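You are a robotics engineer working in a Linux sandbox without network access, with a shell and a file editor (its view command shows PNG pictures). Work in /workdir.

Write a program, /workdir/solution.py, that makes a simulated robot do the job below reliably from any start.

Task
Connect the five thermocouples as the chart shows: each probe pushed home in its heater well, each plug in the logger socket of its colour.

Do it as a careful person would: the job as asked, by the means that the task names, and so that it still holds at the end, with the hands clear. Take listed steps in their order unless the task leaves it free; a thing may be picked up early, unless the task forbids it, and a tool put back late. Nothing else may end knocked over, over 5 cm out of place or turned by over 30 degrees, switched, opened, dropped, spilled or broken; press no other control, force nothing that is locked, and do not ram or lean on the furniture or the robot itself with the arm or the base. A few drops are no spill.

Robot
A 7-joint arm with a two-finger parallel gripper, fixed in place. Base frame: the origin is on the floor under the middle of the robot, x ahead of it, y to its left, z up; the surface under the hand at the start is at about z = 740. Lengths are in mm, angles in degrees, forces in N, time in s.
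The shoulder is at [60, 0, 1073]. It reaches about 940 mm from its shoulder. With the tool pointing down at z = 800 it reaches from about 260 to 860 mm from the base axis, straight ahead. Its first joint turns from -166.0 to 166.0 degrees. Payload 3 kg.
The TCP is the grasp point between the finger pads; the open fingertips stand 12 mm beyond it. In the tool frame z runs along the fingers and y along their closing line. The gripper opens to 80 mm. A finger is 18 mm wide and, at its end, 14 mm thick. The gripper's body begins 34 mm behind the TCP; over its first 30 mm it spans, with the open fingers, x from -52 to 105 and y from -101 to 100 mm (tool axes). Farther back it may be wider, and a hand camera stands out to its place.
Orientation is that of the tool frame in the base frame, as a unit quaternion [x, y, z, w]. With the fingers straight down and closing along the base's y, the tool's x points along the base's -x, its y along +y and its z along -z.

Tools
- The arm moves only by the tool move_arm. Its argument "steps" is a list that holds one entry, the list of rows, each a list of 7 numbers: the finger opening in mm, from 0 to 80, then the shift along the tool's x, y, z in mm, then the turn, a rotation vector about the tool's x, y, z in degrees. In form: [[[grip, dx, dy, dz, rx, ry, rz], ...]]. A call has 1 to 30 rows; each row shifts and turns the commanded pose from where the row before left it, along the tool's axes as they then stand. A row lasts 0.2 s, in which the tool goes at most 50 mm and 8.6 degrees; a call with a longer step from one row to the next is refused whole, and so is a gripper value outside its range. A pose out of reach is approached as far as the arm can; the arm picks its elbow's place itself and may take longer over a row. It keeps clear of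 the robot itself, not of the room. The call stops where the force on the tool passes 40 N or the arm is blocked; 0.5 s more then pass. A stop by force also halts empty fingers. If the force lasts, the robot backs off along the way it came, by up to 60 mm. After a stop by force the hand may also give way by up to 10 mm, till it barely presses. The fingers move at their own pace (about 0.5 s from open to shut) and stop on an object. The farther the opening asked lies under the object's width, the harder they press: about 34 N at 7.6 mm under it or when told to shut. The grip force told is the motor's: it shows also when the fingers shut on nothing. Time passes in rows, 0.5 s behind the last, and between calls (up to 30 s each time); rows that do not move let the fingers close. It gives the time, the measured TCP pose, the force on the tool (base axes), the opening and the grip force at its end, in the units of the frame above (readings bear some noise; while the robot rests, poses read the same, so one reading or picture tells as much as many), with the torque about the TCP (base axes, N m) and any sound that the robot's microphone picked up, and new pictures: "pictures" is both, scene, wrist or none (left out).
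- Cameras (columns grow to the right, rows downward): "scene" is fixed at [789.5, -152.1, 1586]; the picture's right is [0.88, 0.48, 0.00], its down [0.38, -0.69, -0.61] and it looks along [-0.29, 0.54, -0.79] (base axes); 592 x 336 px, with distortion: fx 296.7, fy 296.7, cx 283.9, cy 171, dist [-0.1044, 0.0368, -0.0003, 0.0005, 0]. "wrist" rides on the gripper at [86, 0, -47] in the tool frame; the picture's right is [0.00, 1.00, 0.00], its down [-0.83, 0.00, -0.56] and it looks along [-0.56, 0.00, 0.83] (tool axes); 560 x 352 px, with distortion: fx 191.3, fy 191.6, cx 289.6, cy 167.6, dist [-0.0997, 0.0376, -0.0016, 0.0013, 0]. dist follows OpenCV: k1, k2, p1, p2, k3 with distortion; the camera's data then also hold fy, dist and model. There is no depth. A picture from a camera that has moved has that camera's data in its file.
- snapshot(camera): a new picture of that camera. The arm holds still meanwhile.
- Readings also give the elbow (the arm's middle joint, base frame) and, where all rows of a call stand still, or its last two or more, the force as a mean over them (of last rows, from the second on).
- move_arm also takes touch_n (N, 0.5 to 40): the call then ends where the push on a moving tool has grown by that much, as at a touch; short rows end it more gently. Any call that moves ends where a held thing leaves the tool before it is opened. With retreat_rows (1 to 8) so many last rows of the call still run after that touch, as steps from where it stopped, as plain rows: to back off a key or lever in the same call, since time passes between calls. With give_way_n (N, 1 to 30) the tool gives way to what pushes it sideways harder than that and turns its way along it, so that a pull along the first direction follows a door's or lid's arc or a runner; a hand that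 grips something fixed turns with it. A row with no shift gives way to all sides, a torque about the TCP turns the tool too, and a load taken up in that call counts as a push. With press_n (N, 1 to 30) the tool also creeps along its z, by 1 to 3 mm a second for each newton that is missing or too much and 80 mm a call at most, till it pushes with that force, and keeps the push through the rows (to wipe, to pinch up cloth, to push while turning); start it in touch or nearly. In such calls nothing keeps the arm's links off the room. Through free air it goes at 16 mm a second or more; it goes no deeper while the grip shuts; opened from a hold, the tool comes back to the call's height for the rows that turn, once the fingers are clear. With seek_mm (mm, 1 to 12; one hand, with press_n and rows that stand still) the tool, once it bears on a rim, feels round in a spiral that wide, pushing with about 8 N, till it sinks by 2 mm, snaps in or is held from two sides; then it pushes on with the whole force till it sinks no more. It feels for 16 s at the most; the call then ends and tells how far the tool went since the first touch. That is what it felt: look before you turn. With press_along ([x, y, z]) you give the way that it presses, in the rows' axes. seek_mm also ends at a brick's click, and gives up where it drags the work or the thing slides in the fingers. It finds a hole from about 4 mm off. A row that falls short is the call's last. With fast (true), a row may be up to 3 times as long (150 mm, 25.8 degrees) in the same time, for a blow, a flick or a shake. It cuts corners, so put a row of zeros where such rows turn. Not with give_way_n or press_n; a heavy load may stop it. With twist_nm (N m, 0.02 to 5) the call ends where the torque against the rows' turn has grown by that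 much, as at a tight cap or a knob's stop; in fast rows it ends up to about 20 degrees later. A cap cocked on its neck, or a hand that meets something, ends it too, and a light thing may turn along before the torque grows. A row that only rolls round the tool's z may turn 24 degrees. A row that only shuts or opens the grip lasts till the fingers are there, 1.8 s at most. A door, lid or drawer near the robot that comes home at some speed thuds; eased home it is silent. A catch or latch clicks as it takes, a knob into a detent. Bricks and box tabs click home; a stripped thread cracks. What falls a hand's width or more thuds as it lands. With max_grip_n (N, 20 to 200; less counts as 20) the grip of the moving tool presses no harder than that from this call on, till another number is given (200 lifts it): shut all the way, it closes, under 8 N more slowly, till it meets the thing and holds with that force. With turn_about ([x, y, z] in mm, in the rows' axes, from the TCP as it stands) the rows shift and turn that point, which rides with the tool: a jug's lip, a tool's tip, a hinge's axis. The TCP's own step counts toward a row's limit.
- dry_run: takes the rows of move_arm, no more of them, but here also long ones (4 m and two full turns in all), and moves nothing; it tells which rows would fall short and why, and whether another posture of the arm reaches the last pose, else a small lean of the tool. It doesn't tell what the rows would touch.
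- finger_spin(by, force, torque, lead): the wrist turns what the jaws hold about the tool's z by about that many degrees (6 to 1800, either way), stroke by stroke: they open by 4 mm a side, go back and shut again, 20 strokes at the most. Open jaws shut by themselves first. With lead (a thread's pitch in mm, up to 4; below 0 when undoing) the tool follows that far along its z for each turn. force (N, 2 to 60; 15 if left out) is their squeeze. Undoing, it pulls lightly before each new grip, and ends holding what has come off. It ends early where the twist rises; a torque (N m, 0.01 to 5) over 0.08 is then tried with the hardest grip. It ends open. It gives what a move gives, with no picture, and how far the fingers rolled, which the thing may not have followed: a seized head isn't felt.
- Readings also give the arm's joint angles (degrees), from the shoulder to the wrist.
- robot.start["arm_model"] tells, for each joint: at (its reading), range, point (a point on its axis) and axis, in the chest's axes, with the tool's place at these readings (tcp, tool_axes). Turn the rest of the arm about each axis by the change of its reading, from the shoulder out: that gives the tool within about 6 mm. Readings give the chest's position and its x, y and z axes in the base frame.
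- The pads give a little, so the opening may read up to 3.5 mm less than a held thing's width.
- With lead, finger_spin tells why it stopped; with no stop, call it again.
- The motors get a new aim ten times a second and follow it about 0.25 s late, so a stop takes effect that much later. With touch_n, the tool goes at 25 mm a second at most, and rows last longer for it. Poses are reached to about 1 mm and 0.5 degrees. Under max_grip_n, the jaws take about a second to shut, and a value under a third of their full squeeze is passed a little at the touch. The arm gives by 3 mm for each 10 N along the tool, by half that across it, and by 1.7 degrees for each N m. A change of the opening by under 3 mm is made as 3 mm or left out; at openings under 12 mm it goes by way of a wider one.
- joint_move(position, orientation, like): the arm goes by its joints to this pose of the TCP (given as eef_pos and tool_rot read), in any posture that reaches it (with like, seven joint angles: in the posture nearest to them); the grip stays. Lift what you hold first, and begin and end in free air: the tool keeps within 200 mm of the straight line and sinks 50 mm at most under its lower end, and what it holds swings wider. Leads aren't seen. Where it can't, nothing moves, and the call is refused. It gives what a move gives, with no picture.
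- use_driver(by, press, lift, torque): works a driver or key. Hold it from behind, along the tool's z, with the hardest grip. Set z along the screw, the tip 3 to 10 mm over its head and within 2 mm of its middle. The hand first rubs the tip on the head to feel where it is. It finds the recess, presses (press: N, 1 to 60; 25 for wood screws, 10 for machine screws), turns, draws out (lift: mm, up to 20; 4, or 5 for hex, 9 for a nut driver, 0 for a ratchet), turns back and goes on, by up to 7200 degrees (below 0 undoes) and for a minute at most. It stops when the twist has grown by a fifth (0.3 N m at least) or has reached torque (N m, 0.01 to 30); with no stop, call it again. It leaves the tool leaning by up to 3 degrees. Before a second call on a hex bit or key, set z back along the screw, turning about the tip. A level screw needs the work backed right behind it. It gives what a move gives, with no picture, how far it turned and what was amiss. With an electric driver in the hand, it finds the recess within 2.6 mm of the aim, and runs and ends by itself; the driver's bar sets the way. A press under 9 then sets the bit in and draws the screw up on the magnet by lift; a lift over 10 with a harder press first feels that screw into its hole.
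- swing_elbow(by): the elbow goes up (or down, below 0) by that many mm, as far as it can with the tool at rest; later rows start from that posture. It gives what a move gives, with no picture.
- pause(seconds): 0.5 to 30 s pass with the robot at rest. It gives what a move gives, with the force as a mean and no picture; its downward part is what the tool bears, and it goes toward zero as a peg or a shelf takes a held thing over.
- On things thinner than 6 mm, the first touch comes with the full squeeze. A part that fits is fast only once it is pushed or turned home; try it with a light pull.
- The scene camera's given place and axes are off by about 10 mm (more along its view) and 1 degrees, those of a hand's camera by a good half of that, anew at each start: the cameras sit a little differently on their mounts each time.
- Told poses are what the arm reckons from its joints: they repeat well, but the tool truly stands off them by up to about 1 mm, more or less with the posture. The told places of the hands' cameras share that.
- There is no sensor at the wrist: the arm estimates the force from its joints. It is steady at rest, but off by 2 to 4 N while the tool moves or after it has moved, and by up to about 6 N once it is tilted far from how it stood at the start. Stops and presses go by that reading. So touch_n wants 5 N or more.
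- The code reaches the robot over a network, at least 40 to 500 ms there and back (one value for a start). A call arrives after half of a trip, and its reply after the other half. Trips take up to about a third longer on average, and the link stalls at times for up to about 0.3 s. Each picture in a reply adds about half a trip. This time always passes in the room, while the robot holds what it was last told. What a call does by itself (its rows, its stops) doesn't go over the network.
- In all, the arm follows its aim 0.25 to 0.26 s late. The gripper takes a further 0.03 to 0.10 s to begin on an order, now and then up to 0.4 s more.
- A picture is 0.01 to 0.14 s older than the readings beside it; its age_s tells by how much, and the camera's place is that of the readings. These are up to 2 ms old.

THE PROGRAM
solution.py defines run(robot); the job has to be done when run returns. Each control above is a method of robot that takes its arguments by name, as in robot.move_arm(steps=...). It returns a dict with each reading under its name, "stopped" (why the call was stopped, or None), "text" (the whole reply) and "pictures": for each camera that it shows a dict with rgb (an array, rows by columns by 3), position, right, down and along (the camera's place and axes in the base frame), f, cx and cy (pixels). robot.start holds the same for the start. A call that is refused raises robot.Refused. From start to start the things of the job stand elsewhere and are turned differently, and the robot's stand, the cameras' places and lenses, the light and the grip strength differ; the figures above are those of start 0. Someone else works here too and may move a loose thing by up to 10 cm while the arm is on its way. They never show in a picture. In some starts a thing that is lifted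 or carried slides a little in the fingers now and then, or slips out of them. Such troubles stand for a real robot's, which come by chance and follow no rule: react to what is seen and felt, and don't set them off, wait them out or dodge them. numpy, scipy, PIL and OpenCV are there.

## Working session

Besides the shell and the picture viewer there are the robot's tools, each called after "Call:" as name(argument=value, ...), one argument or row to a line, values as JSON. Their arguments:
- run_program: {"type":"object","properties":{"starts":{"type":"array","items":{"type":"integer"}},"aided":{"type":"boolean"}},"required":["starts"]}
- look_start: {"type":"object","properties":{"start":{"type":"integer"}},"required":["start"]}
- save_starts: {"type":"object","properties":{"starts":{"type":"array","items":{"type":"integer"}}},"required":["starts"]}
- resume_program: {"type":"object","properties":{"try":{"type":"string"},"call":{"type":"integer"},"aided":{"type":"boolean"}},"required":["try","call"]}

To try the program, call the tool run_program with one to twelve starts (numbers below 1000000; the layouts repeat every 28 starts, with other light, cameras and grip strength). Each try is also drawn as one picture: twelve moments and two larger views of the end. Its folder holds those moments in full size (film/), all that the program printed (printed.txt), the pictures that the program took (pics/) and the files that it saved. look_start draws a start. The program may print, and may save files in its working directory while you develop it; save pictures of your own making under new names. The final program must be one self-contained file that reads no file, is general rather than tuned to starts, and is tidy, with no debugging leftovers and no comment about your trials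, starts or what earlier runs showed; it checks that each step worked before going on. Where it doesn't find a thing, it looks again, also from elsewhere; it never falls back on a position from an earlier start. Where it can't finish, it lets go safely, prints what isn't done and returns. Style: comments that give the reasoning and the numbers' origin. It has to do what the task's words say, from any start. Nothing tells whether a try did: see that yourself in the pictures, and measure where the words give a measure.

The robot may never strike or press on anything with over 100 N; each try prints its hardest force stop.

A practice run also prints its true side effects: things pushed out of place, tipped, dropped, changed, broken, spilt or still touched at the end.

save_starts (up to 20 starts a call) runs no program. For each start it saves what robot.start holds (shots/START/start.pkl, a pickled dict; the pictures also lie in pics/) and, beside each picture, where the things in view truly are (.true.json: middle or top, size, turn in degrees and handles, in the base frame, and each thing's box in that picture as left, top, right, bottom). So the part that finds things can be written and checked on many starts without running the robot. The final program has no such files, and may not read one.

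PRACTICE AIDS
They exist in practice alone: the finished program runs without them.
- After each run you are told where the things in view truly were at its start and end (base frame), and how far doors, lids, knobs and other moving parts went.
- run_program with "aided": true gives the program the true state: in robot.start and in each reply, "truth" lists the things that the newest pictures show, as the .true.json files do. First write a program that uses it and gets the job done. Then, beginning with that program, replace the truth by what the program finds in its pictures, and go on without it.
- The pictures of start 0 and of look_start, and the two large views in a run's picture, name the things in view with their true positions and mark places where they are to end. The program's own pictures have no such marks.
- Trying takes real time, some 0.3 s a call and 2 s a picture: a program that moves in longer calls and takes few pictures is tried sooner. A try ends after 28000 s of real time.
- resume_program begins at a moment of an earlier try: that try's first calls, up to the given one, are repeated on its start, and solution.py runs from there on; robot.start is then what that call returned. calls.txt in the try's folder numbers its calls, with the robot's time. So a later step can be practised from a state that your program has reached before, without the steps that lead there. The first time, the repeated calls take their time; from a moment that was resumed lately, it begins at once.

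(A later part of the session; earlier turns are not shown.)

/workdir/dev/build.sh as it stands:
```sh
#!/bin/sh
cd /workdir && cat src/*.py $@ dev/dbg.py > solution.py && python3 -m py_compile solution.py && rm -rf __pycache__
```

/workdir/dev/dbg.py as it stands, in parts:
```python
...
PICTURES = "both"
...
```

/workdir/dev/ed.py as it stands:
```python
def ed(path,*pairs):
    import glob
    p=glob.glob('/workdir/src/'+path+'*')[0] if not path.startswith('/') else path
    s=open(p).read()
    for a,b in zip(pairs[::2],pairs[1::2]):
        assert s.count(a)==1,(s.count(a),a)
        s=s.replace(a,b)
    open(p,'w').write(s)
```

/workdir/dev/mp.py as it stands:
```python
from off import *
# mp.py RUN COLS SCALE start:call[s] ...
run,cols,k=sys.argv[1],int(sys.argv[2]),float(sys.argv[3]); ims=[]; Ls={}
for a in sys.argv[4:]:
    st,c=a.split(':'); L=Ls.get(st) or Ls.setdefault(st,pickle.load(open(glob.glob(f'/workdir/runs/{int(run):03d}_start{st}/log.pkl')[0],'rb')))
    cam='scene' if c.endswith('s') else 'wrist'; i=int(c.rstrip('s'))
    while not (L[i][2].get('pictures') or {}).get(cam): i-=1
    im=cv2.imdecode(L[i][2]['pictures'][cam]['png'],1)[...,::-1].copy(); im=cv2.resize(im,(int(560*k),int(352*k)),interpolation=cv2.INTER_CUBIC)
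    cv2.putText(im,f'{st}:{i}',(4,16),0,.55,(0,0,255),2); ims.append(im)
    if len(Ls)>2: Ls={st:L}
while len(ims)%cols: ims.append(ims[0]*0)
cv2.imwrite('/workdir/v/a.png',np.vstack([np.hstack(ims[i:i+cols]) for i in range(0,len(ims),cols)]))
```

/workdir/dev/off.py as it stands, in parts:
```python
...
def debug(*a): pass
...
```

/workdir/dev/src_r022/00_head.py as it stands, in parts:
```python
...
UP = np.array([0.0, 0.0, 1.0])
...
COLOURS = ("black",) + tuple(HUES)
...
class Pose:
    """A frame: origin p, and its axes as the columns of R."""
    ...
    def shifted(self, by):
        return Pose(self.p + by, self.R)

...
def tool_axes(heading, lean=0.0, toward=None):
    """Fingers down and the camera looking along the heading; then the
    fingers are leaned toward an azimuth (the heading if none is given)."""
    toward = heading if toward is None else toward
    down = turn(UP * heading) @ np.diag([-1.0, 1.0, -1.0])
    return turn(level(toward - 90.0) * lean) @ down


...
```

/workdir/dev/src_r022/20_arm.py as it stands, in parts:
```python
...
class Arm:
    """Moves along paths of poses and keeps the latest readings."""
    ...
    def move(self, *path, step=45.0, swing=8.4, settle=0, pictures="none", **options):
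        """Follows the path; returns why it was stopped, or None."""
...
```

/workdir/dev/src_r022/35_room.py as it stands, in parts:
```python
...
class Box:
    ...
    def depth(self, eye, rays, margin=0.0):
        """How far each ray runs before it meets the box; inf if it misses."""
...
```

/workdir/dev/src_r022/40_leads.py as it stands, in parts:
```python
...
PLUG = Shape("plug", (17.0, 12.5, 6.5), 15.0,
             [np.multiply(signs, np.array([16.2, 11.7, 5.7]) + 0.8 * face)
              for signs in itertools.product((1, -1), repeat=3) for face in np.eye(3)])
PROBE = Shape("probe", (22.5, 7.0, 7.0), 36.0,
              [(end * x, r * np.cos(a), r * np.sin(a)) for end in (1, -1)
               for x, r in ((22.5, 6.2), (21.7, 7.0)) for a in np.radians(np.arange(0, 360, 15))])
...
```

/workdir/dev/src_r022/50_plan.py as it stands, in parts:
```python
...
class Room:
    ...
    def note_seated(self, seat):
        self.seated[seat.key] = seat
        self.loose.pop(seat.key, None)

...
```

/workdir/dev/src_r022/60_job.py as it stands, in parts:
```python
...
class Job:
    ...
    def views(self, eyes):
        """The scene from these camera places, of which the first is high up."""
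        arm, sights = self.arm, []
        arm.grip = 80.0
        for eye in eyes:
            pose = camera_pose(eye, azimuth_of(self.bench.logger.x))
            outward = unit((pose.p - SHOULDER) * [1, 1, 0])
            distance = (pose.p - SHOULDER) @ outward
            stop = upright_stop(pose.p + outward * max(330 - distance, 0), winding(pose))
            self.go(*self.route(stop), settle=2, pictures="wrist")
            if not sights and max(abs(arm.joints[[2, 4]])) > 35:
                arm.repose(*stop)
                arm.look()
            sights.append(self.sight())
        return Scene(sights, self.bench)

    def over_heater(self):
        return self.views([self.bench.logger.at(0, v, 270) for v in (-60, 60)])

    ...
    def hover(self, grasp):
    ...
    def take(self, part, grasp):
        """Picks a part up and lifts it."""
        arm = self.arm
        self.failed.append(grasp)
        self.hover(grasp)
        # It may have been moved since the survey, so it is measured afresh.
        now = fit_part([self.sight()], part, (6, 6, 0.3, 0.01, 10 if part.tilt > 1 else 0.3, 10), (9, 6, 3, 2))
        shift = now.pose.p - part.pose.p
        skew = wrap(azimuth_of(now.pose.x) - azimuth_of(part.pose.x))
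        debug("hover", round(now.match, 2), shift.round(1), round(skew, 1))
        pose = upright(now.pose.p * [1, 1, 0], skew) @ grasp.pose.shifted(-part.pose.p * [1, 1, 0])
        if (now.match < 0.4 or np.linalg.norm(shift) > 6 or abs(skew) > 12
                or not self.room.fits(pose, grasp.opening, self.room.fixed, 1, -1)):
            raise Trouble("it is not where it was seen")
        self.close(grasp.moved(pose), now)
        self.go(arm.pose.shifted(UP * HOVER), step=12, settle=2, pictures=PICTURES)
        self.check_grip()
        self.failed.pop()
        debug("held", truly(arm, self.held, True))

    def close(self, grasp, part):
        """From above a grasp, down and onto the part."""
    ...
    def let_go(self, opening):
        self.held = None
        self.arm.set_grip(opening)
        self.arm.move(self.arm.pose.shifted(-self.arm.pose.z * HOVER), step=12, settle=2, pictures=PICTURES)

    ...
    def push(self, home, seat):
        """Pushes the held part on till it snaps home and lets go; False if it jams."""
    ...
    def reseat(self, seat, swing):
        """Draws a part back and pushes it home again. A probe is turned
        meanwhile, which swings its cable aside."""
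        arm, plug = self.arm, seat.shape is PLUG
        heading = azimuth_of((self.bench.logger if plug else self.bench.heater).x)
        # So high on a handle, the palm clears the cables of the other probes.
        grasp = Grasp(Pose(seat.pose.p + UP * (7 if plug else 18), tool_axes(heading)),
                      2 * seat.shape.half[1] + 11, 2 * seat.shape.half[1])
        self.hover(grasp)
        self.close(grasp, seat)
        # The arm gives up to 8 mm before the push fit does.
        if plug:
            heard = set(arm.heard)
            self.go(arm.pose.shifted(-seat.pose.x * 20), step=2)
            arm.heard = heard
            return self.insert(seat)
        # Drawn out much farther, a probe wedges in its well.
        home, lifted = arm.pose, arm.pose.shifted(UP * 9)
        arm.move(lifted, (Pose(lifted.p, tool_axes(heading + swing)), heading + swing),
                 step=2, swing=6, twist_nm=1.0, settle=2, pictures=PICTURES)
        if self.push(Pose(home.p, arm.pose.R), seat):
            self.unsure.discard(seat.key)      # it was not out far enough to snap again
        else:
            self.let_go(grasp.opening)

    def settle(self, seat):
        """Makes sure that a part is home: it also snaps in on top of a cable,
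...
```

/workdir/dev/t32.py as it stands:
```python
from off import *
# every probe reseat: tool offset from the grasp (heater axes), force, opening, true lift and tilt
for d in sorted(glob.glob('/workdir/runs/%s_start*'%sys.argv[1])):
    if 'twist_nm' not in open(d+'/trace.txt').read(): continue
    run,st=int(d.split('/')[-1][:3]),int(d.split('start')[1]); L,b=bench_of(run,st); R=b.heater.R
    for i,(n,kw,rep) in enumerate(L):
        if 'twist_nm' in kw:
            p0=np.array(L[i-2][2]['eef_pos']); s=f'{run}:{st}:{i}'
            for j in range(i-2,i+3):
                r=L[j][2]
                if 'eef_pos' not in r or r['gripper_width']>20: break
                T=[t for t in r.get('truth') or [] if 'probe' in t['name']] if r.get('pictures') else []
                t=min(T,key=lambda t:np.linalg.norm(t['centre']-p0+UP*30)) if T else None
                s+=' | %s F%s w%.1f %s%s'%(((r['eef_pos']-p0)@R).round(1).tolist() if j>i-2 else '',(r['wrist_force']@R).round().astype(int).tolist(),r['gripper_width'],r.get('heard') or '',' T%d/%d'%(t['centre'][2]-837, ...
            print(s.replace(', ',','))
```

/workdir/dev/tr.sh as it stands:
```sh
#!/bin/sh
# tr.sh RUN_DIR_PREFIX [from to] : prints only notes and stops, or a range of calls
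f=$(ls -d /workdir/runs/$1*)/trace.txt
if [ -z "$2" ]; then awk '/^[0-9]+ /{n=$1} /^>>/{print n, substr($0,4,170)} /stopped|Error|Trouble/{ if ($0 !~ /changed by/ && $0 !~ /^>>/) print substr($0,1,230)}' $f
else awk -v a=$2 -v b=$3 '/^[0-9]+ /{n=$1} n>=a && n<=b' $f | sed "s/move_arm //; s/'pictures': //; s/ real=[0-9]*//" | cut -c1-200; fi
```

```bash
cd /workdir/dev; rm -f ../v/a.png; python3 mp.py 22 2 1.5 9:287 9:288 11:346 11:347; python3 t32.py '022' | cut -c1-330; grep -n "WELL_PITCH\|^PROBE\|^PLUG\|^RELIEF" ../src/00_head.py; cat ../src/20_arm.py
```

```text
22:11:347
22:11:356
22:11:427
22:14:268
22:17:263
22:20:267
22:20:337
22:20:346
22:20:355
22:20:375
22:21:251
22:22:229
22:22:300
22:23:220
22:23:347
22:23:357
22:9:288
22:9:297
22:9:349
25:WELL_PITCH, WELL_HEIGHT = 42.0, 88.3
# ---------------------------------------------------------------- the arm

def along_path(start, path, step, swing):
    """(pose, heading) from start on, at most step mm and swing degrees apart.
    A stop is a Pose, or (Pose, heading) to say which way round to turn."""
    first, heading = start
    for stop in path:
        goal, wound = stop if isinstance(stop, tuple) else (stop, heading)
        (_, lean0), (facing, lean1) = heading_and_lean(first.R), heading_and_lean(goal.R)
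        change = wound + wrap(facing - wound) - heading
        # The 1.15 covers the coupling of lean and heading.
        angle = 1.15 * np.hypot(change, np.linalg.norm(lean1 - lean0))
        count = int(np.ceil(max(np.linalg.norm(goal.p - first.p) / step, angle / swing) - 1e-6))
        for t in np.arange(1, count + 1) / max(count, 1):
            yield (Pose(first.p + t * (goal.p - first.p),
                        turn(lean0 + t * (lean1 - lean0)) @ tool_axes(heading + t * change)),
                   heading + t * change)
        first, heading = goal, heading + change


class Arm:
    """Moves along paths of poses and keeps the latest readings."""

    def __init__(self, robot):
        self.robot = robot
        self.mount = Pose(np.zeros(3), np.eye(3))
        self.grip = float(np.clip(robot.start["gripper_width"], 0, 80))
        self.heading = 0.0
        self.heard = set()
        self.take(robot.start)
        # The last joint reads 0 when the camera looks away from the shoulder.
        turned = azimuth_of(self.pose.p - SHOULDER) - self.joints[6]
        self.heading = turned + wrap(self.heading - turned)

    def take(self, reply):
        self.reply = reply
        self.pose = Pose(reply["eef_pos"], Rotation.from_quat(reply["tool_rot"]).as_matrix())
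        self.force = np.array(reply["wrist_force"], float)
        self.opening = float(reply["gripper_width"])
        self.joints = np.array(reply["joint angles"], float)
        # The heading is not wrapped: it tells which way round the wrist is wound.
        self.heading += wrap(heading_and_lean(self.pose.R)[0] - self.heading)
        self.heard.update(sound for sound in ("snap", "pop") if sound in str(reply.get("heard")))

    @property
    def here(self):
        return self.pose, self.heading

    def rows(self, path, step, swing):
        poses = [self.pose] + [pose for pose, _ in along_path(self.here, path, step, swing)]
        steps = [a.inverse() @ b for a, b in zip(poses, poses[1:])]
        return [[float(self.grip)] + s.p.tolist() + turn_vector(s.R).tolist() for s in steps]

    def move(self, *path, step=45.0, swing=8.4, settle=0, pictures="none", **options):
        """Follows the path; returns why it was stopped, or None."""
        rows = self.rows(path, step, swing)
        rows += [[float(self.grip)] + [0.0] * 6] * max(settle, not rows)
        # 20 rows turn by under 180 degrees, so take() can follow the winding.
        size = 20 if np.abs(np.array(rows)[:, 4:]).sum() > 150 else 30
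        for first in range(0, len(rows), size):
            last = first + size >= len(rows)
            try:
                self.take(self.robot.move_arm(steps=[rows[first:first + size]],
                                              pictures=pictures if last else "none", **options))
            except self.robot.Refused as refusal:
                return f"refused: {refusal}"
            if self.reply["stopped"]:
                break
        return self.reply["stopped"]

    def can_follow(self, *path):
        for coarse in (1, 2, 3, 5, 9):
            rows = self.rows(path, 50.0 * coarse, 8.4 * coarse)
            if len(rows) <= 30:
                break
        try:
            reply = self.robot.dry_run(steps=[rows])
        except self.robot.Refused:
            return False
        return "row" not in str(reply.get("would fall short") or "")

    def repose(self, pose, heading, roll=0.0):
        """Rows let the elbow drift sideways, till the joints run into their
        limits. This goes to a pose with the elbow up and the forearm rolled
        about as asked; it needs free air. False if the arm cannot."""
        outward = azimuth_of(pose.p - SHOULDER)
        try:
            self.take(self.robot.joint_move(
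                position=pose.p.tolist(), orientation=Rotation.from_matrix(pose.R).as_quat().tolist(),
                like=[outward, 15.0, 0.0, 120.0, float(roll), 40.0, float(outward - heading - roll)]))
        except self.robot.Refused:
            return False
        self.heading = heading + wrap(self.heading - heading)
        return True

    def set_grip(self, opening, **options):
        self.grip = float(opening)
        self.move(settle=1, **options)

    def look(self, *path):
        """A hand-camera view at the path's end. Two still rows let the arm
        come to rest, as a picture is older than the pose told with it."""
        if self.move(*path, settle=2, pictures="wrist"):
            raise Trouble("the hand met something on its way to a viewpoint")
        return self.view()

    def view(self):
        picture = (self.reply.get("pictures") or {}).get("wrist")
        if picture is None:
            picture = self.robot.snapshot(camera="wrist")["pictures"]["wrist"]
        return View(picture, self.mount, self.pose, self.opening)
```

View /workdir/v/a.png

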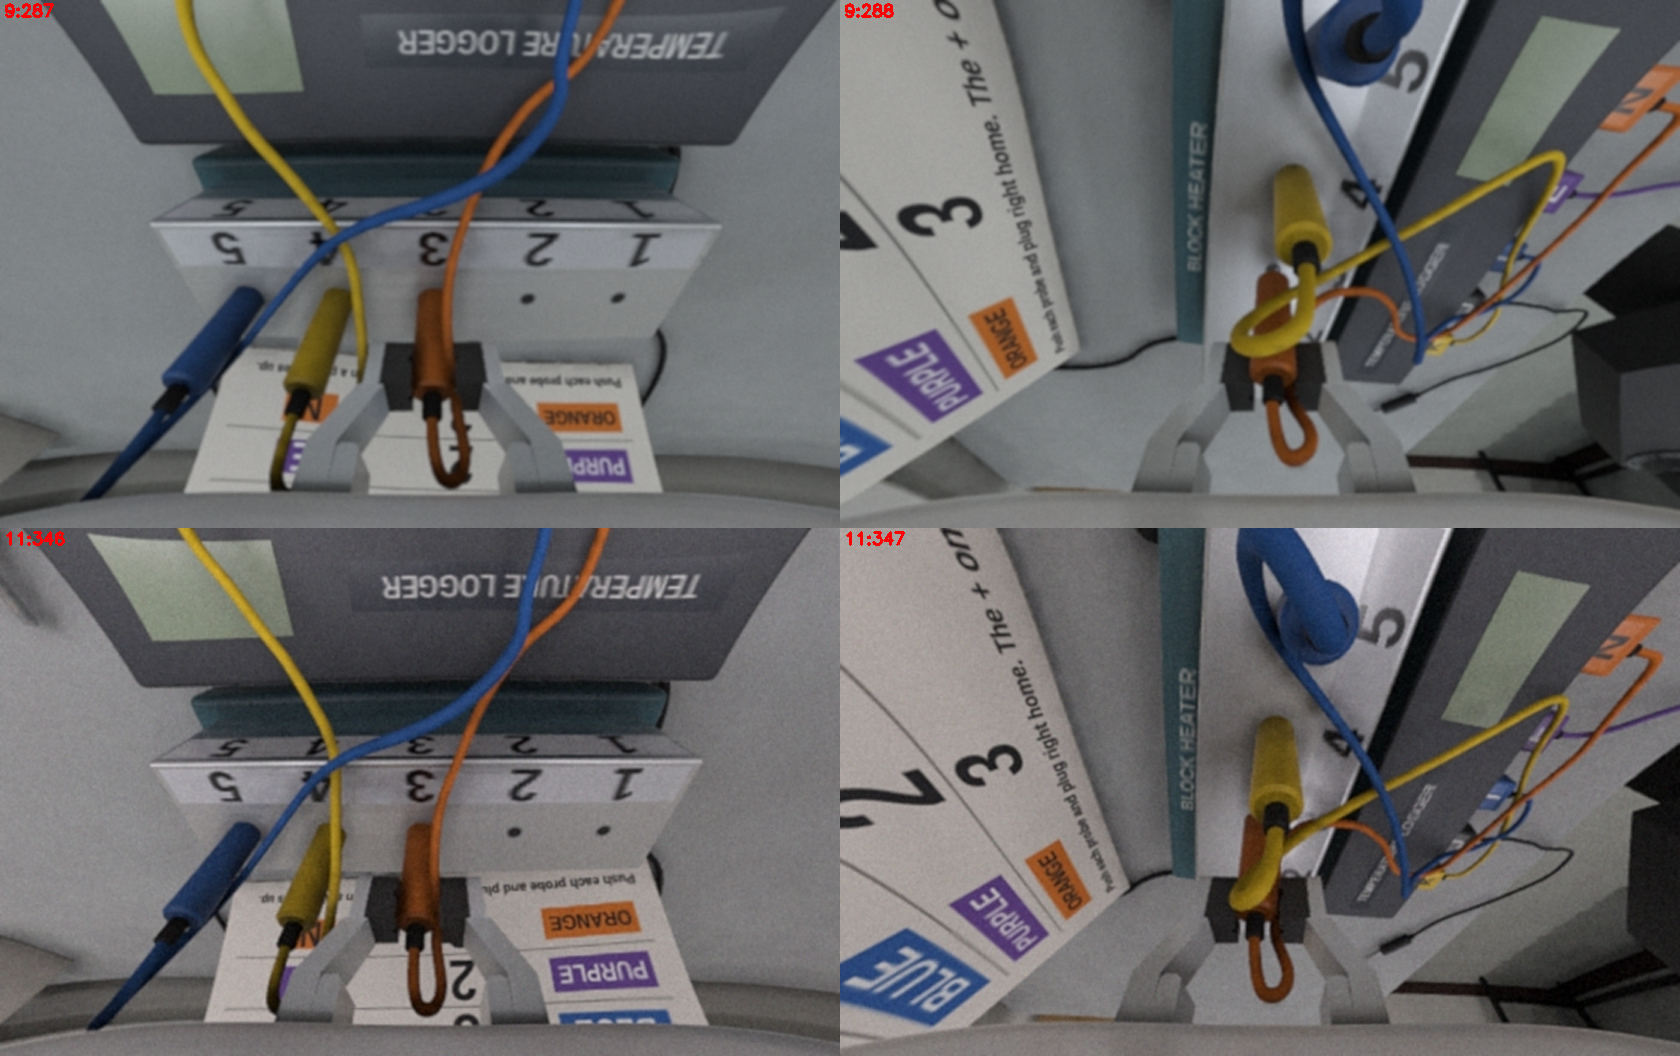

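```bash
cd /workdir/dev; ./tr.sh 022_start20 | awk '$1>=255' | grep -v held | cut -c1-130; echo; ./tr.sh 022_start23 | awk '$1>=245 && $1<300' | grep -v held | cut -c1-130
```

```text
258 entered 0 0 18.9 [-5.9  1.8  1. ]
259 pushed 4.8 [-6.8  3.  -1.9] 
260 pushed 4.2 [-7.9  3.1 -3.1] 
262 out 3.8 T[-3  0 -2] y136.0 t1
268 pushed -2.2 [ 2.1  1.8 -3.6] snap
271 out 1.8 T[-1  0 -2] y-125.0 t0
273 well purple orange 0 False
276 == purple probe [  72. -220.    7.] 5 0.92 free 200.0 T[-2  1  0] y-39.0 t90
281 shift [  80. -260.    7.] 0.0 w 14.0
282 hover 0.8 [-0.5  0.2 -0.3] 0.5
294 == purple probe [  80. -258.    7.] -3 0.91 free 200.0 T[-3  1  0] y-48.0 t90
297 hover 0.87 [-0.2 -1.7 -0.1] 0.1
306 entered 0 0 21.2 [-4.2 -0.8 -0. ]
307 pushed -0.5 [-3.  -3.4 -0. ] snap
309 out 0.8 T[ 0  1 -2] y136.0 t0
311 well black purple 0 False
314 == black probe [-121.  318.    7.] 39 0.83 free 200.0 T[-1  0  0] y-6.0 t90
319 hover 0.79 [ 1.1 -0.2 -0. ] -0.1
328 entered 0 0 19.7 [-4.   1.6 -0.2]
329 pushed 3.1 [-5.   2.8 -2.5] 
330 pushed -0.9 [-6.5  0.6 -0.6] snap
332 out 3.5 T[-3  0 -2] y166.0 t0
338 pushed 8.1 [-0.1  2.1 -5.7] snap
341 out 9.0 T[-11   0  -2] y-95.0 t0
347 pushed 4.6 [-0.5  3.5 -3.3] snap
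350 out 9.0 T[-16   0  -2] y6.0 t1
356 pushed -15.8 [-19.8   0.1  -9.5] snap
359 out -0.2 T[ 0  0 -2] y-92.0 t0
364 inspect black plug [0.25]
364 inspect purple plug [0.0]
364 inspect orange plug [-0.25]
364 inspect blue plug [0.25]
364 inspect yellow plug [0.0]
364 inspect yellow probe [0.75, 1.25]
364 inspect blue probe [-0.5, 1.25]
364 inspect orange probe [-2.25, -0.5]
364 inspect purple probe [1.75, -1.25]
364 inspect black probe [-2.25, 1.5]
365 out 0.5 T[-1  0  0] y-45.0 t90
366 out 0.0 T[-2  0  0] y-45.0 t90
367 out -0.5 T[-2  1  0] y-45.0 t90
368 out 0.0 T[-2  0  0] y-45.0 t90
369 out 0.5 T[-1  0  0] y-45.0 t90
370 out 2.2 T[ 0  0 -2] y134.0 t0
376 pushed 8.1 [ 1.6 -2.  -2.9] 
377 pushed 0.0 [-0.7 -2.  -4. ] 
380 out 0.2 T[ 0  0 -2] y35.0 t0
381 out 0.2 T[ 0  0 -2] y146.0 t0
382 out 1.5 T[-1  0 -2] y-125.0 t0
383 out 0.2 T[ 0  1 -2] y135.0 t0
384 out -0.2 T[ 0  0 -2] y-92.0 t0
387 All five thermocouples are connected.

245 entered 0 0 20.5 [-3.7 -1.9 -0.6]
246 pushed 2.5 [-5.2 -2.   0.3] snap
248 out 2.5 T[-3 -1  0] y131.0 t1
251 blue probe: the fingers did not get all the way down
257 well orange yellow 0 False
260 == orange probe [ 96. 223.   7.] 45 0.91 free 200.0 T[-1  0  0] y0.0 t90
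265 shift [-80. 260.   7.] 75.0 w 14.0
266 hover 0.86 [-0.8  0.7 -0. ] -0.1
280 == orange probe [-77. 259.   7.] 103 0.91 free 200.0 T[0 0 0] y58.0 t90
282 hover 0.91 [-0.7  0.3  0.1] 0.2
291 entered 0 0 20.2 [-5.1 -1.8  2.6]
292 pushed -0.5 [-4.4 -1.5 -0.1] snap
294 out 0.2 T[ 0 -1  0] y135.0 t0
296 well purple orange 0 False
299 == purple probe [  77. -339.    7.] -29 0.91 free 200.0 T[ 0 -1  0] y-74.0 t90
```

```bash
cd /workdir/dev; ./tr.sh 022_start20 332 359 | cut -c1-150; rm -f ../v/a.png; python3 mp.py 22 3 1.1 20:332 20:336 20:337 20:341 20:345 20:346 20:350 20:355 20:359 23:248 23:249 23:253
```

```text
332 n=7 {'both'} t=1040.6 p=[512.2, 460.2, 891.4] F=[0.3, 1.1, 0.6] w=22.7 q=[37, 29, 11, 129, 13, -24, -14]  
>> out 3.5 T[-3  0 -2] y166.0 t0
333 n=12 {'both'} t=1044.2 p=[546.0, 493.9, 923.7] F=[-1.0, -0.7, 1.1] w=25.8 q=[57, 35, -14, 91, 10, 55, -5]  
334 n=8 {'touch_n': 12} t=1046.8 p=[545.3, 494.6, 886.6] F=[0.2, -1.0, 1.3] w=25.8 q=[57, 38, -13, 92, 10, 51, -5]  
335 n=8 {'touch_n': 9} t=1049.2 p=[545.7, 494.0, 869.5] F=[0.6, 0.1, 1.5] w=25.8 q=[58, 39, -15, 92, 12, 49, -6]  
336 n=1 {'both'} t=1050.3 p=[545.6, 494.2, 869.7] F=[0.4, 0.1, 1.5] w=13.4 q=[58, 39, -15, 92, 12, 49, -6]  
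337 n=27 {'both', 'twist_nm': 1.0} t=1056.7 p=[544.0, 494.5, 877.9] F=[-7.8, -1.6, -1.3] w=13.4 q=[42, 38, 3, 92, -2, 49, -98]  
338 n=22 {'both', 'touch_n': 22} t=1059.7 p=[544.2, 494.5, 877.8] F=[-5.5, -2.5, 0.1] w=13.4 q=[42, 37, 4, 92, -3, 49, -98]  stopped in row 10: the fo
>> pushed 8.1 [-0.1  2.1 -5.7] snap
339 n=1 {} t=1061.9 p=[544.2, 494.4, 877.9] F=[0.0, -0.1, -0.6] w=23.5 q=[42, 37, 4, 92, -3, 49, -98]  
340 n=7 {'both'} t=1064.1 p=[545.7, 494.1, 932.5] F=[-0.4, -0.6, 1.1] w=23.5 q=[41, 33, 4, 91, -2, 55, -97]  
341 n=24 {'both'} t=1069.9 p=[510.9, 458.7, 900.1] F=[-0.9, 1.8, 1.3] w=23.5 q=[39, 28, 8, 130, 11, -24, -12]  
>> out 9.0 T[-11   0  -2] y-95.0 t0
342 n=11 {'both'} t=1073.3 p=[545.5, 494.3, 924.3] F=[-0.7, 0.4, 0.4] w=23.5 q=[58, 35, -15, 91, 11, 54, -6]  
343 n=8 {'touch_n': 12} t=1075.9 p=[545.0, 494.8, 886.9] F=[-0.3, 0.0, 0.7] w=23.5 q=[57, 38, -14, 92, 11, 50, -6]  
344 n=8 {'touch_n': 9} t=1078.2 p=[545.8, 495.9, 871.0] F=[0.4, 3.2, 6.6] w=23.5 q=[57, 39, -14, 92, 12, 49, -6]  
345 n=1 {'both'} t=1079.4 p=[546.1, 495.0, 870.9] F=[0.8, 2.4, 6.0] w=14.1 q=[57, 39, -14, 92, 12, 49, -6]  
346 n=27 {'both', 'twist_nm': 1.0} t=1085.9 p=[543.0, 494.6, 875.6] F=[-6.4, 1.4, -1.4] w=14.1 q=[42, 38, 4, 92, -3, 49, -97]  
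347 n=20 {'both', 'touch_n': 22} t=1088.9 p=[543.0, 494.9, 875.5] F=[-4.8, 0.1, 0.5] w=14.1 q=[42, 38, 4, 92, -3, 49, -97]  stopped in row 10: the for
>> pushed 4.6 [-0.5  3.5 -3.3] snap
348 n=1 {} t=1090.8 p=[542.9, 494.8, 875.9] F=[-1.2, -0.3, -0.2] w=23.0 q=[42, 38, 4, 92, -3, 49, -97]  
349 n=7 {'both'} t=1092.9 p=[545.7, 494.0, 930.1] F=[0.2, 0.1, 0.8] w=23.0 q=[41, 33, 5, 91, -3, 55, -97]  
350 n=24 {'both'} t=1098.7 p=[510.8, 459.2, 900.4] F=[0.4, 1.6, 0.6] w=23.0 q=[39, 28, 8, 130, 10, -24, -11]  
>> out 9.0 T[-16   0  -2] y6.0 t1
351 n=11 {'both'} t=1102.1 p=[545.1, 494.3, 924.1] F=[-0.1, -1.7, 1.9] w=25.9 q=[55, 34, -12, 91, 8, 54, -4]  
352 n=8 {'touch_n': 12} t=1104.7 p=[545.6, 493.3, 885.9] F=[0.5, -0.8, 1.0] w=25.9 q=[56, 38, -13, 92, 10, 50, -5]  
353 n=7 {'touch_n': 9} t=1106.9 p=[544.8, 494.2, 872.7] F=[-2.7, -1.3, 8.2] w=25.9 q=[56, 39, -13, 92, 10, 49, -5]  
354 n=1 {'both'} t=1108.1 p=[544.8, 493.7, 872.2] F=[-1.1, -0.8, 7.0] w=13.9 q=[56, 39, -13, 92, 10, 49, -5]  
355 n=27 {'both', 'twist_nm': 1.0} t=1114.4 p=[545.1, 493.3, 878.9] F=[-2.0, -2.9, 2.8] w=13.9 q=[70, 42, -30, 91, 25, 53, 86] pop 
356 n=21 {'both', 'touch_n': 22} t=1119.6 p=[544.6, 494.3, 856.4] F=[-6.8, -6.7, 19.8] w=13.8 q=[70, 44, -29, 91, 26, 51, 86] snap 
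>> pushed -15.8 [-19.8   0.1  -9.5] snap
357 n=1 {} t=1122.2 p=[544.4, 494.6, 857.0] F=[1.0, -0.1, 3.4] w=22.7 q=[70, 44, -29, 91, 26, 51, 86]  
358 n=7 {'both'} t=1124.3 p=[545.2, 493.7, 902.3] F=[0.0, -0.5, 0.5] w=22.7 q=[70, 40, -30, 91, 23, 54, 87]  
359 n=24 {'both'} t=1130.2 p=[510.9, 459.0, 900.0] F=[0.2, 1.1, 0.6] w=22.7 q=[33, 28, 15, 130, 17, -24, -19]  
>> out -0.2 T[ 0  0 -2] y-92.0 t0
```

View /workdir/v/a.png

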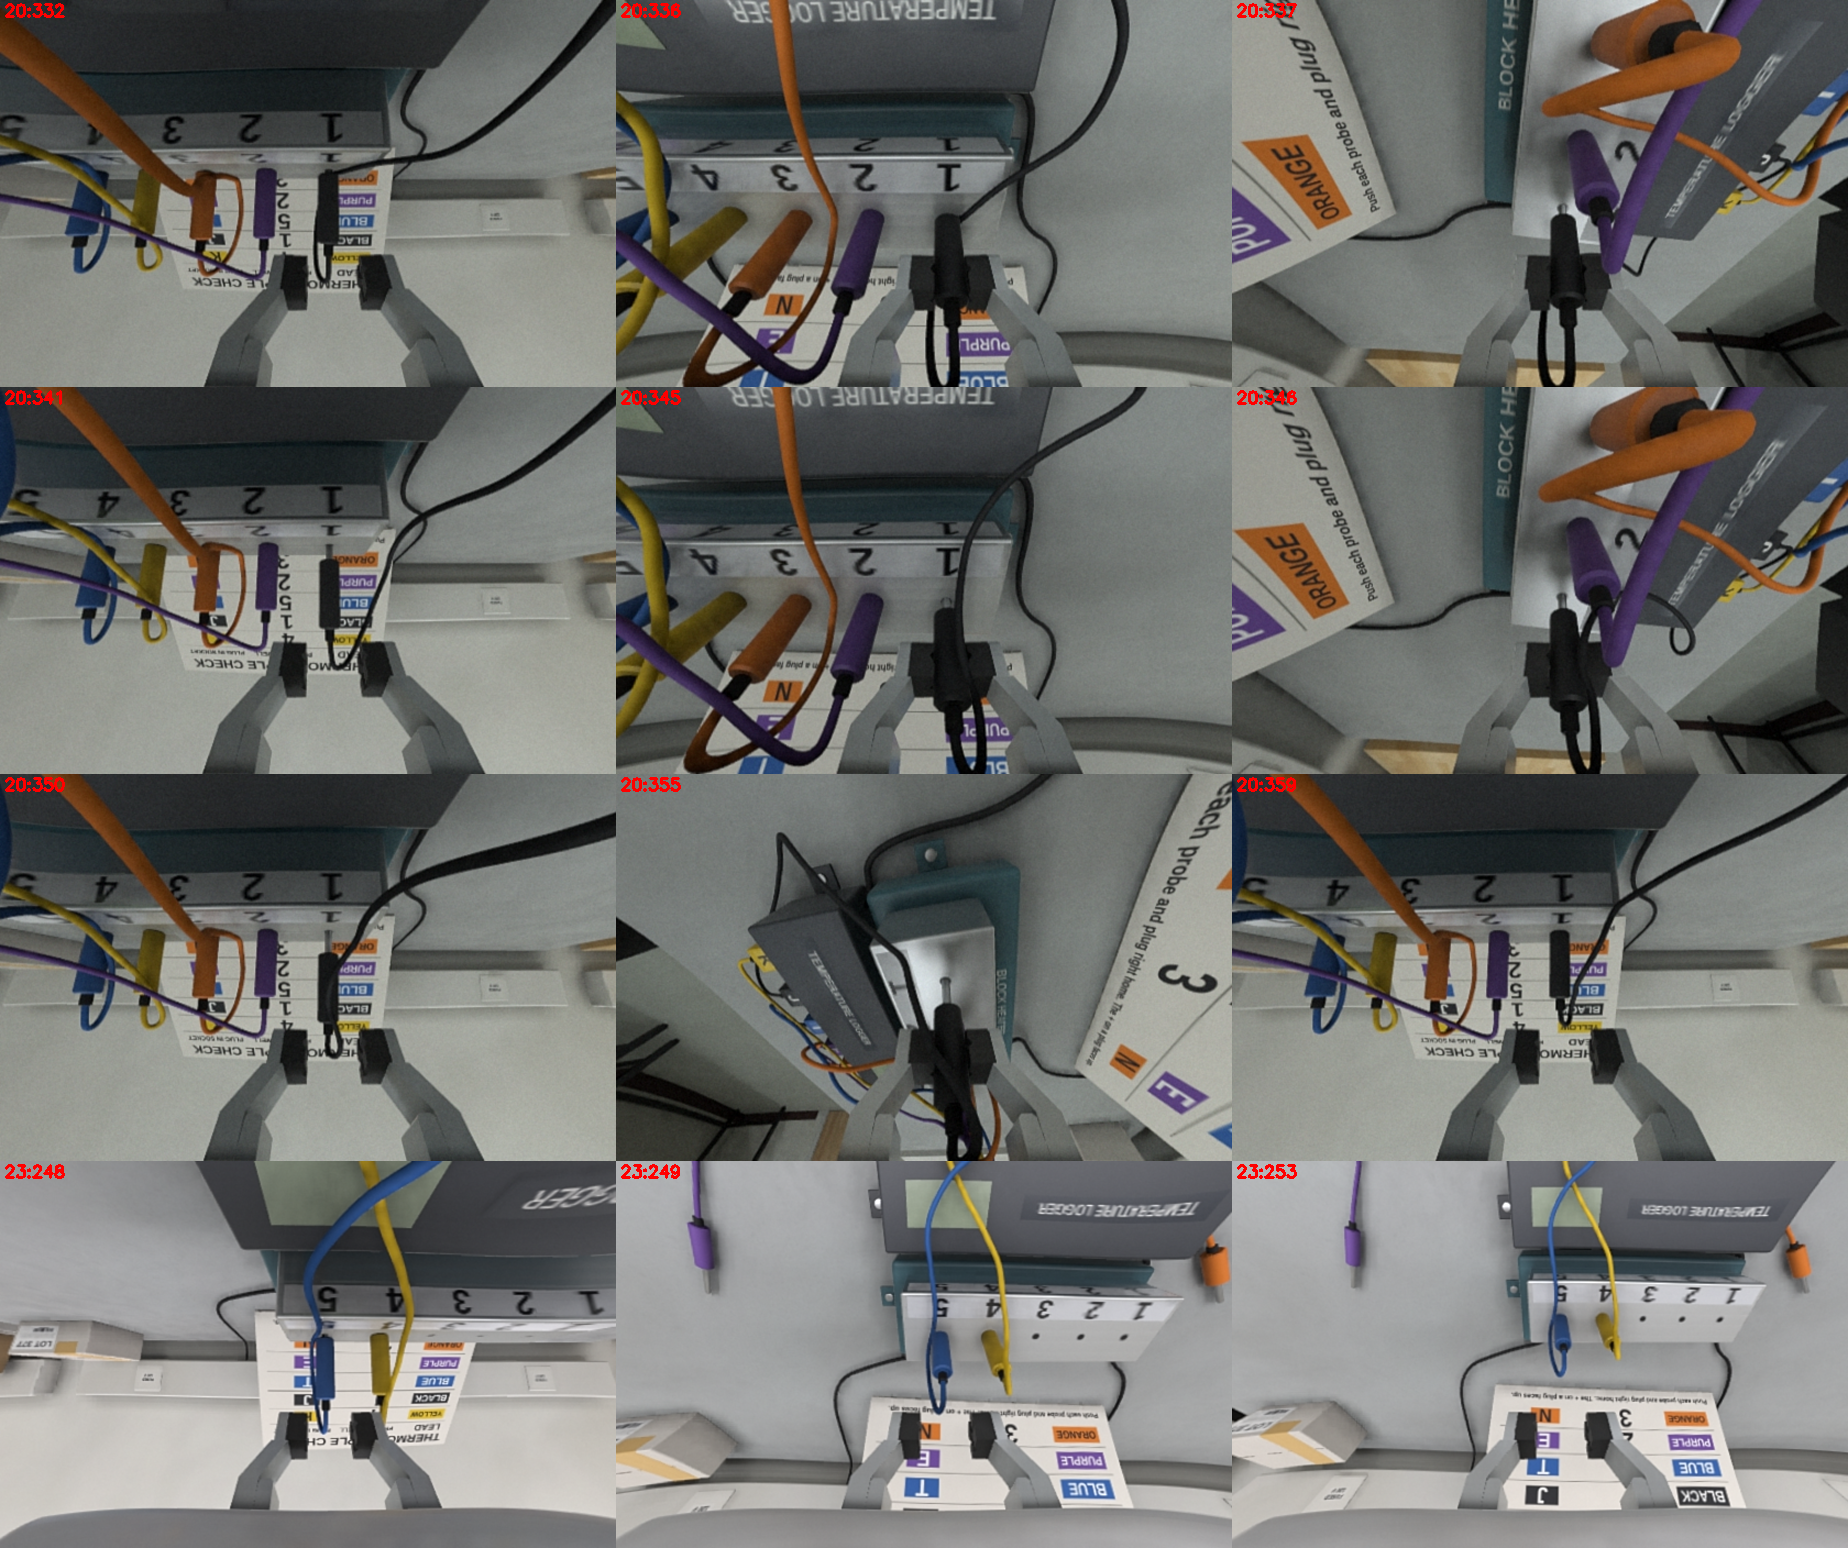

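```bash
cd /workdir/dev; ./tr.sh 022_start23 249 253 | cut -c1-190; ./tr.sh 022_start23 343 362 | cut -c1-120; ls *.py | tr '\n' ' '; grep -l "def run" *.py | tail -3; grep -n "def note_seated" -A14 ../src/*.py | cut -d- -f3-
```

```text
249 n=11 {'both'} t=809.3 p=[625.3, 409.7, 924.0] F=[0.7, 0.9, 1.3] w=25.6 q=[163, -76, -95, 86, -77, 84, 24]  
250 n=8 {'touch_n': 12} t=811.0 p=[626.7, 409.2, 912.8] F=[0.2, 1.1, 1.7] w=25.6 q=[163, -84, -89, 86, -85, 90, 24]  
251 n=18 {'touch_n': 9} t=812.9 p=[627.5, 407.2, 903.8] F=[0.0, 0.2, 1.8] w=25.6 q=[163, -82, -92, 86, -83, 87, 25]  
>> blue probe: the fingers did not get all the way down
252 n=1 {} t=813.9 p=[627.4, 407.2, 903.7] F=[0.0, 0.2, 1.8] w=25.6 q=[163, -82, -92, 86, -83, 87, 25]  
253 n=7 {'both'} t=816.3 p=[628.8, 405.6, 958.8] F=[-1.0, 0.5, 1.9] w=25.6 q=[163, -75, -92, 84, -75, 88, 23]  
343 n=11 {'both'} t=1096.2 p=[626.4, 410.6, 924.1] F=[0.0, 0.5, 2.4] w=24.9 q=[28, 35, 8, 89, -6, 55, -5]  
344 n=8 {'touch_n': 12} t=1098.9 p=[626.6, 411.0, 886.0] F=[-0.3, 1.1, 2.9] w=24.9 q=[28, 38, 8, 90, -6, 51, -5]  
345 n=7 {'touch_n': 9} t=1101.1 p=[627.2, 410.7, 868.9] F=[0.0, -0.2, 2.8] w=24.9 q=[29, 40, 8, 90, -7, 50, -5]  
346 n=1 {'both'} t=1102.4 p=[627.2, 410.8, 869.0] F=[-0.1, -0.1, 2.7] w=13.7 q=[29, 40, 8, 90, -7, 50, -5]  
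347 n=27 {'both', 'twist_nm': 1.0} t=1108.9 p=[626.9, 410.2, 877.4] F=[-0.1, -3.4, 2.6] w=13.7 q=[14, 42, 26, 89, -22, 5
348 n=22 {'both', 'touch_n': 22} t=1113.0 p=[627.1, 410.6, 869.7] F=[-0.6, -1.5, 6.1] w=13.7 q=[15, 43, 24, 89, -21, 51,
>> pushed 0.7 [-6.1 -0.6 -1.5] 
349 n=17 {'both', 'touch_n': 33} t=1116.7 p=[627.0, 410.8, 869.7] F=[-2.4, -2.6, 7.4] w=13.6 q=[15, 42, 24, 90, -21, 51,
>> pushed 0.7 [-7.4 -0.1 -3.5] 
350 n=1 {} t=1119.0 p=[627.0, 410.7, 869.7] F=[0.0, -0.3, 2.4] w=23.7 q=[15, 42, 24, 90, -21, 51, -97]  
351 n=7 {'both'} t=1121.3 p=[626.4, 410.9, 922.7] F=[0.5, -0.1, 1.1] w=23.7 q=[15, 38, 26, 89, -19, 57, -98]  
352 n=24 {'both'} t=1127.3 p=[592.2, 375.7, 900.1] F=[1.6, -0.6, 1.7] w=23.7 q=[10, 31, 24, 129, -2, -21, -15]  
>> out 3.5 T[-3 -1  0] y-127.0 t0
353 n=11 {'both'} t=1130.8 p=[626.3, 410.6, 923.4] F=[0.8, 1.7, 1.2] w=23.7 q=[27, 35, 10, 89, -7, 55, -5]  
354 n=8 {'touch_n': 12} t=1133.5 p=[626.5, 410.4, 887.1] F=[0.2, 1.1, 2.8] w=23.7 q=[28, 38, 9, 90, -8, 51, -4]  
355 n=8 {'touch_n': 9} t=1135.9 p=[626.5, 410.6, 868.6] F=[-0.3, 1.5, 2.5] w=23.7 q=[27, 40, 9, 90, -8, 50, -4]  
356 n=1 {'both'} t=1137.2 p=[626.7, 410.2, 868.6] F=[0.7, 0.4, 2.7] w=13.9 q=[28, 40, 9, 90, -8, 50, -4]  
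357 n=27 {'both', 'twist_nm': 1.0} t=1143.7 p=[626.8, 410.6, 877.2] F=[2.6, 0.3, 1.4] w=13.9 q=[42, 39, -8, 90, 6, 50, 8
358 n=22 {'both', 'touch_n': 22} t=1148.4 p=[627.0, 410.7, 865.1] F=[-0.4, -0.1, 4.6] w=13.9 q=[42, 40, -7, 90, 6, 49, 8
>> pushed -3.5 [-4.6  0.2 -0.4] 
359 n=14 {'both', 'touch_n': 33} t=1152.2 p=[627.2, 410.8, 865.0] F=[-0.7, -0.3, 6.5] w=13.9 q=[42, 40, -7, 90, 7, 48, 8
>> pushed -3.6 [-6.5  0.3 -0.7] 
360 n=1 {} t=1153.8 p=[626.1, 410.8, 863.9] F=[0.5, 0.0, 1.5] w=22.8 q=[42, 40, -7, 91, 7, 48, 87]  
361 n=7 {'both'} t=1156.0 p=[626.4, 409.8, 919.4] F=[0.0, 0.0, 0.6] w=22.8 q=[42, 35, -8, 90, 6, 54, 87]  
362 n=24 {'both'} t=1162.0 p=[591.5, 376.1, 900.7] F=[-0.3, -1.5, 1.8] w=22.8 q=[9, 31, 26, 129, 0, -21, -18]  
>> out -0.2 T[ 0 -1  0] y130.0 t0
dbg.py e1.py e2.py e3.py ed.py fin.py ins.py lib0.py m1.py m2.py m3.py m4.py m5.py m6.py main1.py main2.py mp.py off.py pic.py sheet.py t1.py t10.py t11.py t12.py t13.py t14.py t15.py t16.py t17.py t18.py t19.py t2.py t20.py t21.py t22.py t23.py t24.py t25.py t26.py t27.py t28.py t29.py t3.py t30.py t31.py t32.py t33.py t4.py t5.py t6.py t7.py t8.py t9.py x1.py zoom.py main1.py
main2.py
x1.py
../src/50_plan.py:125:    def note_seated(self, seat):
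        self.seated[seat.key] = seat
        self.loose.pop(seat.key, None)

    def solids(self, but=None):
        """The first 25 mm of cable on a seated part are too stiff to push aside."""
        parts = {**self.loose, **self.seated}
        return self.fixed + [part.box(25.0 * (key in self.seated)) for key, part in parts.items()
                             if but is None or key != but.key]

    def fits(self, pose, opening, solids, margin=6.0, finger_margin=1.0, load=()):
        body = pose.to_world(HAND_POINTS)
        fingers = pose.to_world(np.concatenate([finger_points(opening), np.reshape(load, (-1, 3))]))
        return body[:, 2].min() > TABLE_Z + 5 and all(
            box.distance(pose.p) > 300 or (box.distance(fingers).min() > finger_margin
```

```bash
cd /workdir/dev; cat > p1.py <<'EOF'
from ed import ed
ed('60', '''        home, lifted = arm.pose, arm.pose.shifted(UP * 9)
        arm.move(lifted, (Pose(lifted.p, tool_axes(heading + swing)), heading + swing),
                 step=2, swing=6, twist_nm=1.0, settle=2, pictures=PICTURES)
        if self.push(Pose(home.p, arm.pose.R), seat):
            self.unsure.discard(seat.key)      # it was not out far enough to snap again
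        else:
            self.let_go(grasp.opening)
''', '''        lifted = arm.pose.shifted(UP * 9)
        arm.move(lifted, (Pose(lifted.p, tool_axes(heading + swing)), heading + swing),
                 step=2, swing=6, twist_nm=1.0, settle=2, pictures=PICTURES)
        # A steady press: after a stop by force the arm may back off, and take the probe along.
        arm.move(settle=10, press_n=30, pictures=PICTURES)
        debug("pressed", round(self.depth(seat), 1), arm.force, arm.reply["text"][-200:])
        self.unsure.discard(seat.key)      # it was not out far enough to snap again
        self.let_go(grasp.opening)
''', '''        self.hover(grasp)
        self.close(grasp, seat)
''', '''        if arm.askew:
            self.over_heater()
        self.hover(grasp)
        self.close(grasp, seat)
''', '''if not sights and max(abs(arm.joints[[2, 4]])) > 35:''', '''if not sights and arm.askew:''')
ed('20', '''    def rows(self, path, step, swing):''', '''    @property
    def askew(self):
        """Whether the upper arm or the forearm has rolled far from the middle of its range."""
        return max(abs(self.joints[[2, 4]])) > 35

    def rows(self, path, step, swing):''')
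EOF
python3 p1.py
cat > x2.py <<'EOF'


def run(robot):
    arm = Arm(robot)
    arm.move(arm.pose.shifted(UP * 90))
    job = Job(arm)
    for key in itertools.product(COLOURS, (PLUG, PROBE)):
        job.room.note_seated(job.room.seat(*key))
    seat = job.room.seat('black', PROBE)
    job.swings[seat.key] = [100, 100, -100, -100]
    job.settle(seat)
    for c in ('orange', 'blue'):
        seat = job.room.seat(c, PROBE)
        job.reseat(seat, -100)
        job.settle(seat)
EOF
./build.sh dev/x2.py; ls ../runs/022_start20; sed -n 330,334p ../runs/022_start20/calls.txt | cut -c1-150
```

```text
calls.txt
film
film.png
log.pkl
pics
printed.txt
solution.py
trace.txt
330 1036.2 s move_arm
331 1038.5 s move_arm
332 1040.6 s move_arm
333 1044.2 s move_arm
334 1046.8 s move_arm
```

```bash
cd /workdir; ls runs | tail -3; grep -n "press_n\|askew" solution.py; tail -60 solution.py | grep -n "job.settle" 
```

```text
022_start22
022_start23
022_start9
302:    def askew(self):
1498:            if not sights and arm.askew:
1791:        if arm.askew:
1806:        arm.move(settle=10, press_n=30, pictures=PICTURES)
11:    job.settle(seat)
15:        job.settle(seat)
```

Call:
resume_program(
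  try="022_start20",
  call=332,
  aided=true,
)

```text
start 20: the program ran to its end; ended at 1125 s after 23 calls; force stops 0; side effects: none; picture: runs/023_start20/film.png
truly, at the start (base frame, mm): yellow thermocouple lead middle [631.0, -6.0, 741.0]; thermocouple plug middle [709.0, 105.0, 746.0], turned -44.0 degrees; thermocouple probe middle [744.0, 78.0, 747.0], turned -44.0 degrees; black thermocouple lead middle [268.0, 380.0, 742.0]; thermocouple plug middle [363.0, 479.0, 746.0], turned -35.0 degrees; thermocouple probe middle [330.0, 508.0, 747.0], turned -35.0 degrees; blue thermocouple lead middle [367.0, 609.0, 742.0]; thermocouple plug middle [430.0, 730.0, 746.0], turned -19.0 degrees; thermocouple probe middle [390.0, 749.0, 747.0], turned -19.0 degrees; purple thermocouple lead middle [633.0, 134.0, 742.0]; thermocouple plug middle [682.0, 261.0, 746.0], turned -30.0 degrees; thermocouple probe middle [722.0, 244.0, 747.0], turned -30.0 degrees; orange thermocouple lead middle [330.0, 550.0, 744.0]; thermocouple plug middle [464.0, 586.0, 746.0], turned -49.0 degrees; thermocouple probe middle [439.0, 623.0, 747.0], turned -49.0 degrees
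truly, at the end (base frame, mm): yellow thermocouple lead middle [534.0, 341.0, 814.0]; thermocouple plug middle [432.0, 395.0, 776.0], turned -45.0 degrees; thermocouple probe middle [633.0, 404.0, 837.0], turned 134.0 degrees; black thermocouple lead middle [472.0, 448.0, 817.0]; thermocouple plug middle [465.0, 362.0, 776.0], turned -45.0 degrees; thermocouple probe middle [543.0, 493.0, 840.0], turned 171.0 degrees; blue thermocouple lead middle [550.0, 356.0, 830.0]; thermocouple plug middle [498.0, 328.0, 776.0], turned -45.0 degrees; thermocouple probe middle [663.0, 374.0, 837.0], turned 146.0 degrees; purple thermocouple lead middle [590.0, 324.0, 833.0]; thermocouple plug middle [531.0, 295.0, 776.0], turned -45.0 degrees; thermocouple probe middle [574.0, 463.0, 837.0], turned 135.0 degrees; orange thermocouple lead middle [536.0, 367.0, 829.0]; thermocouple plug middle [564.0, 262.0, 776.0], turned -45.0 degrees; thermocouple probe middle [603.0, 433.0, 841.0], turned -125.0 degrees
CRASH ob = Job(arm)
  File "solution.py", line 1458, in __init__
    self.bench = Bench(arm)
                 ~~~~~^^^^^
  File "solution.py", line 567, in __init__
    raise Trouble("the logger, the heater or the chart was not found")
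<run_path>.Trouble: the logger, the heater or the chart was not found

>> looking again: too few socket holes or wells in view real 100
```

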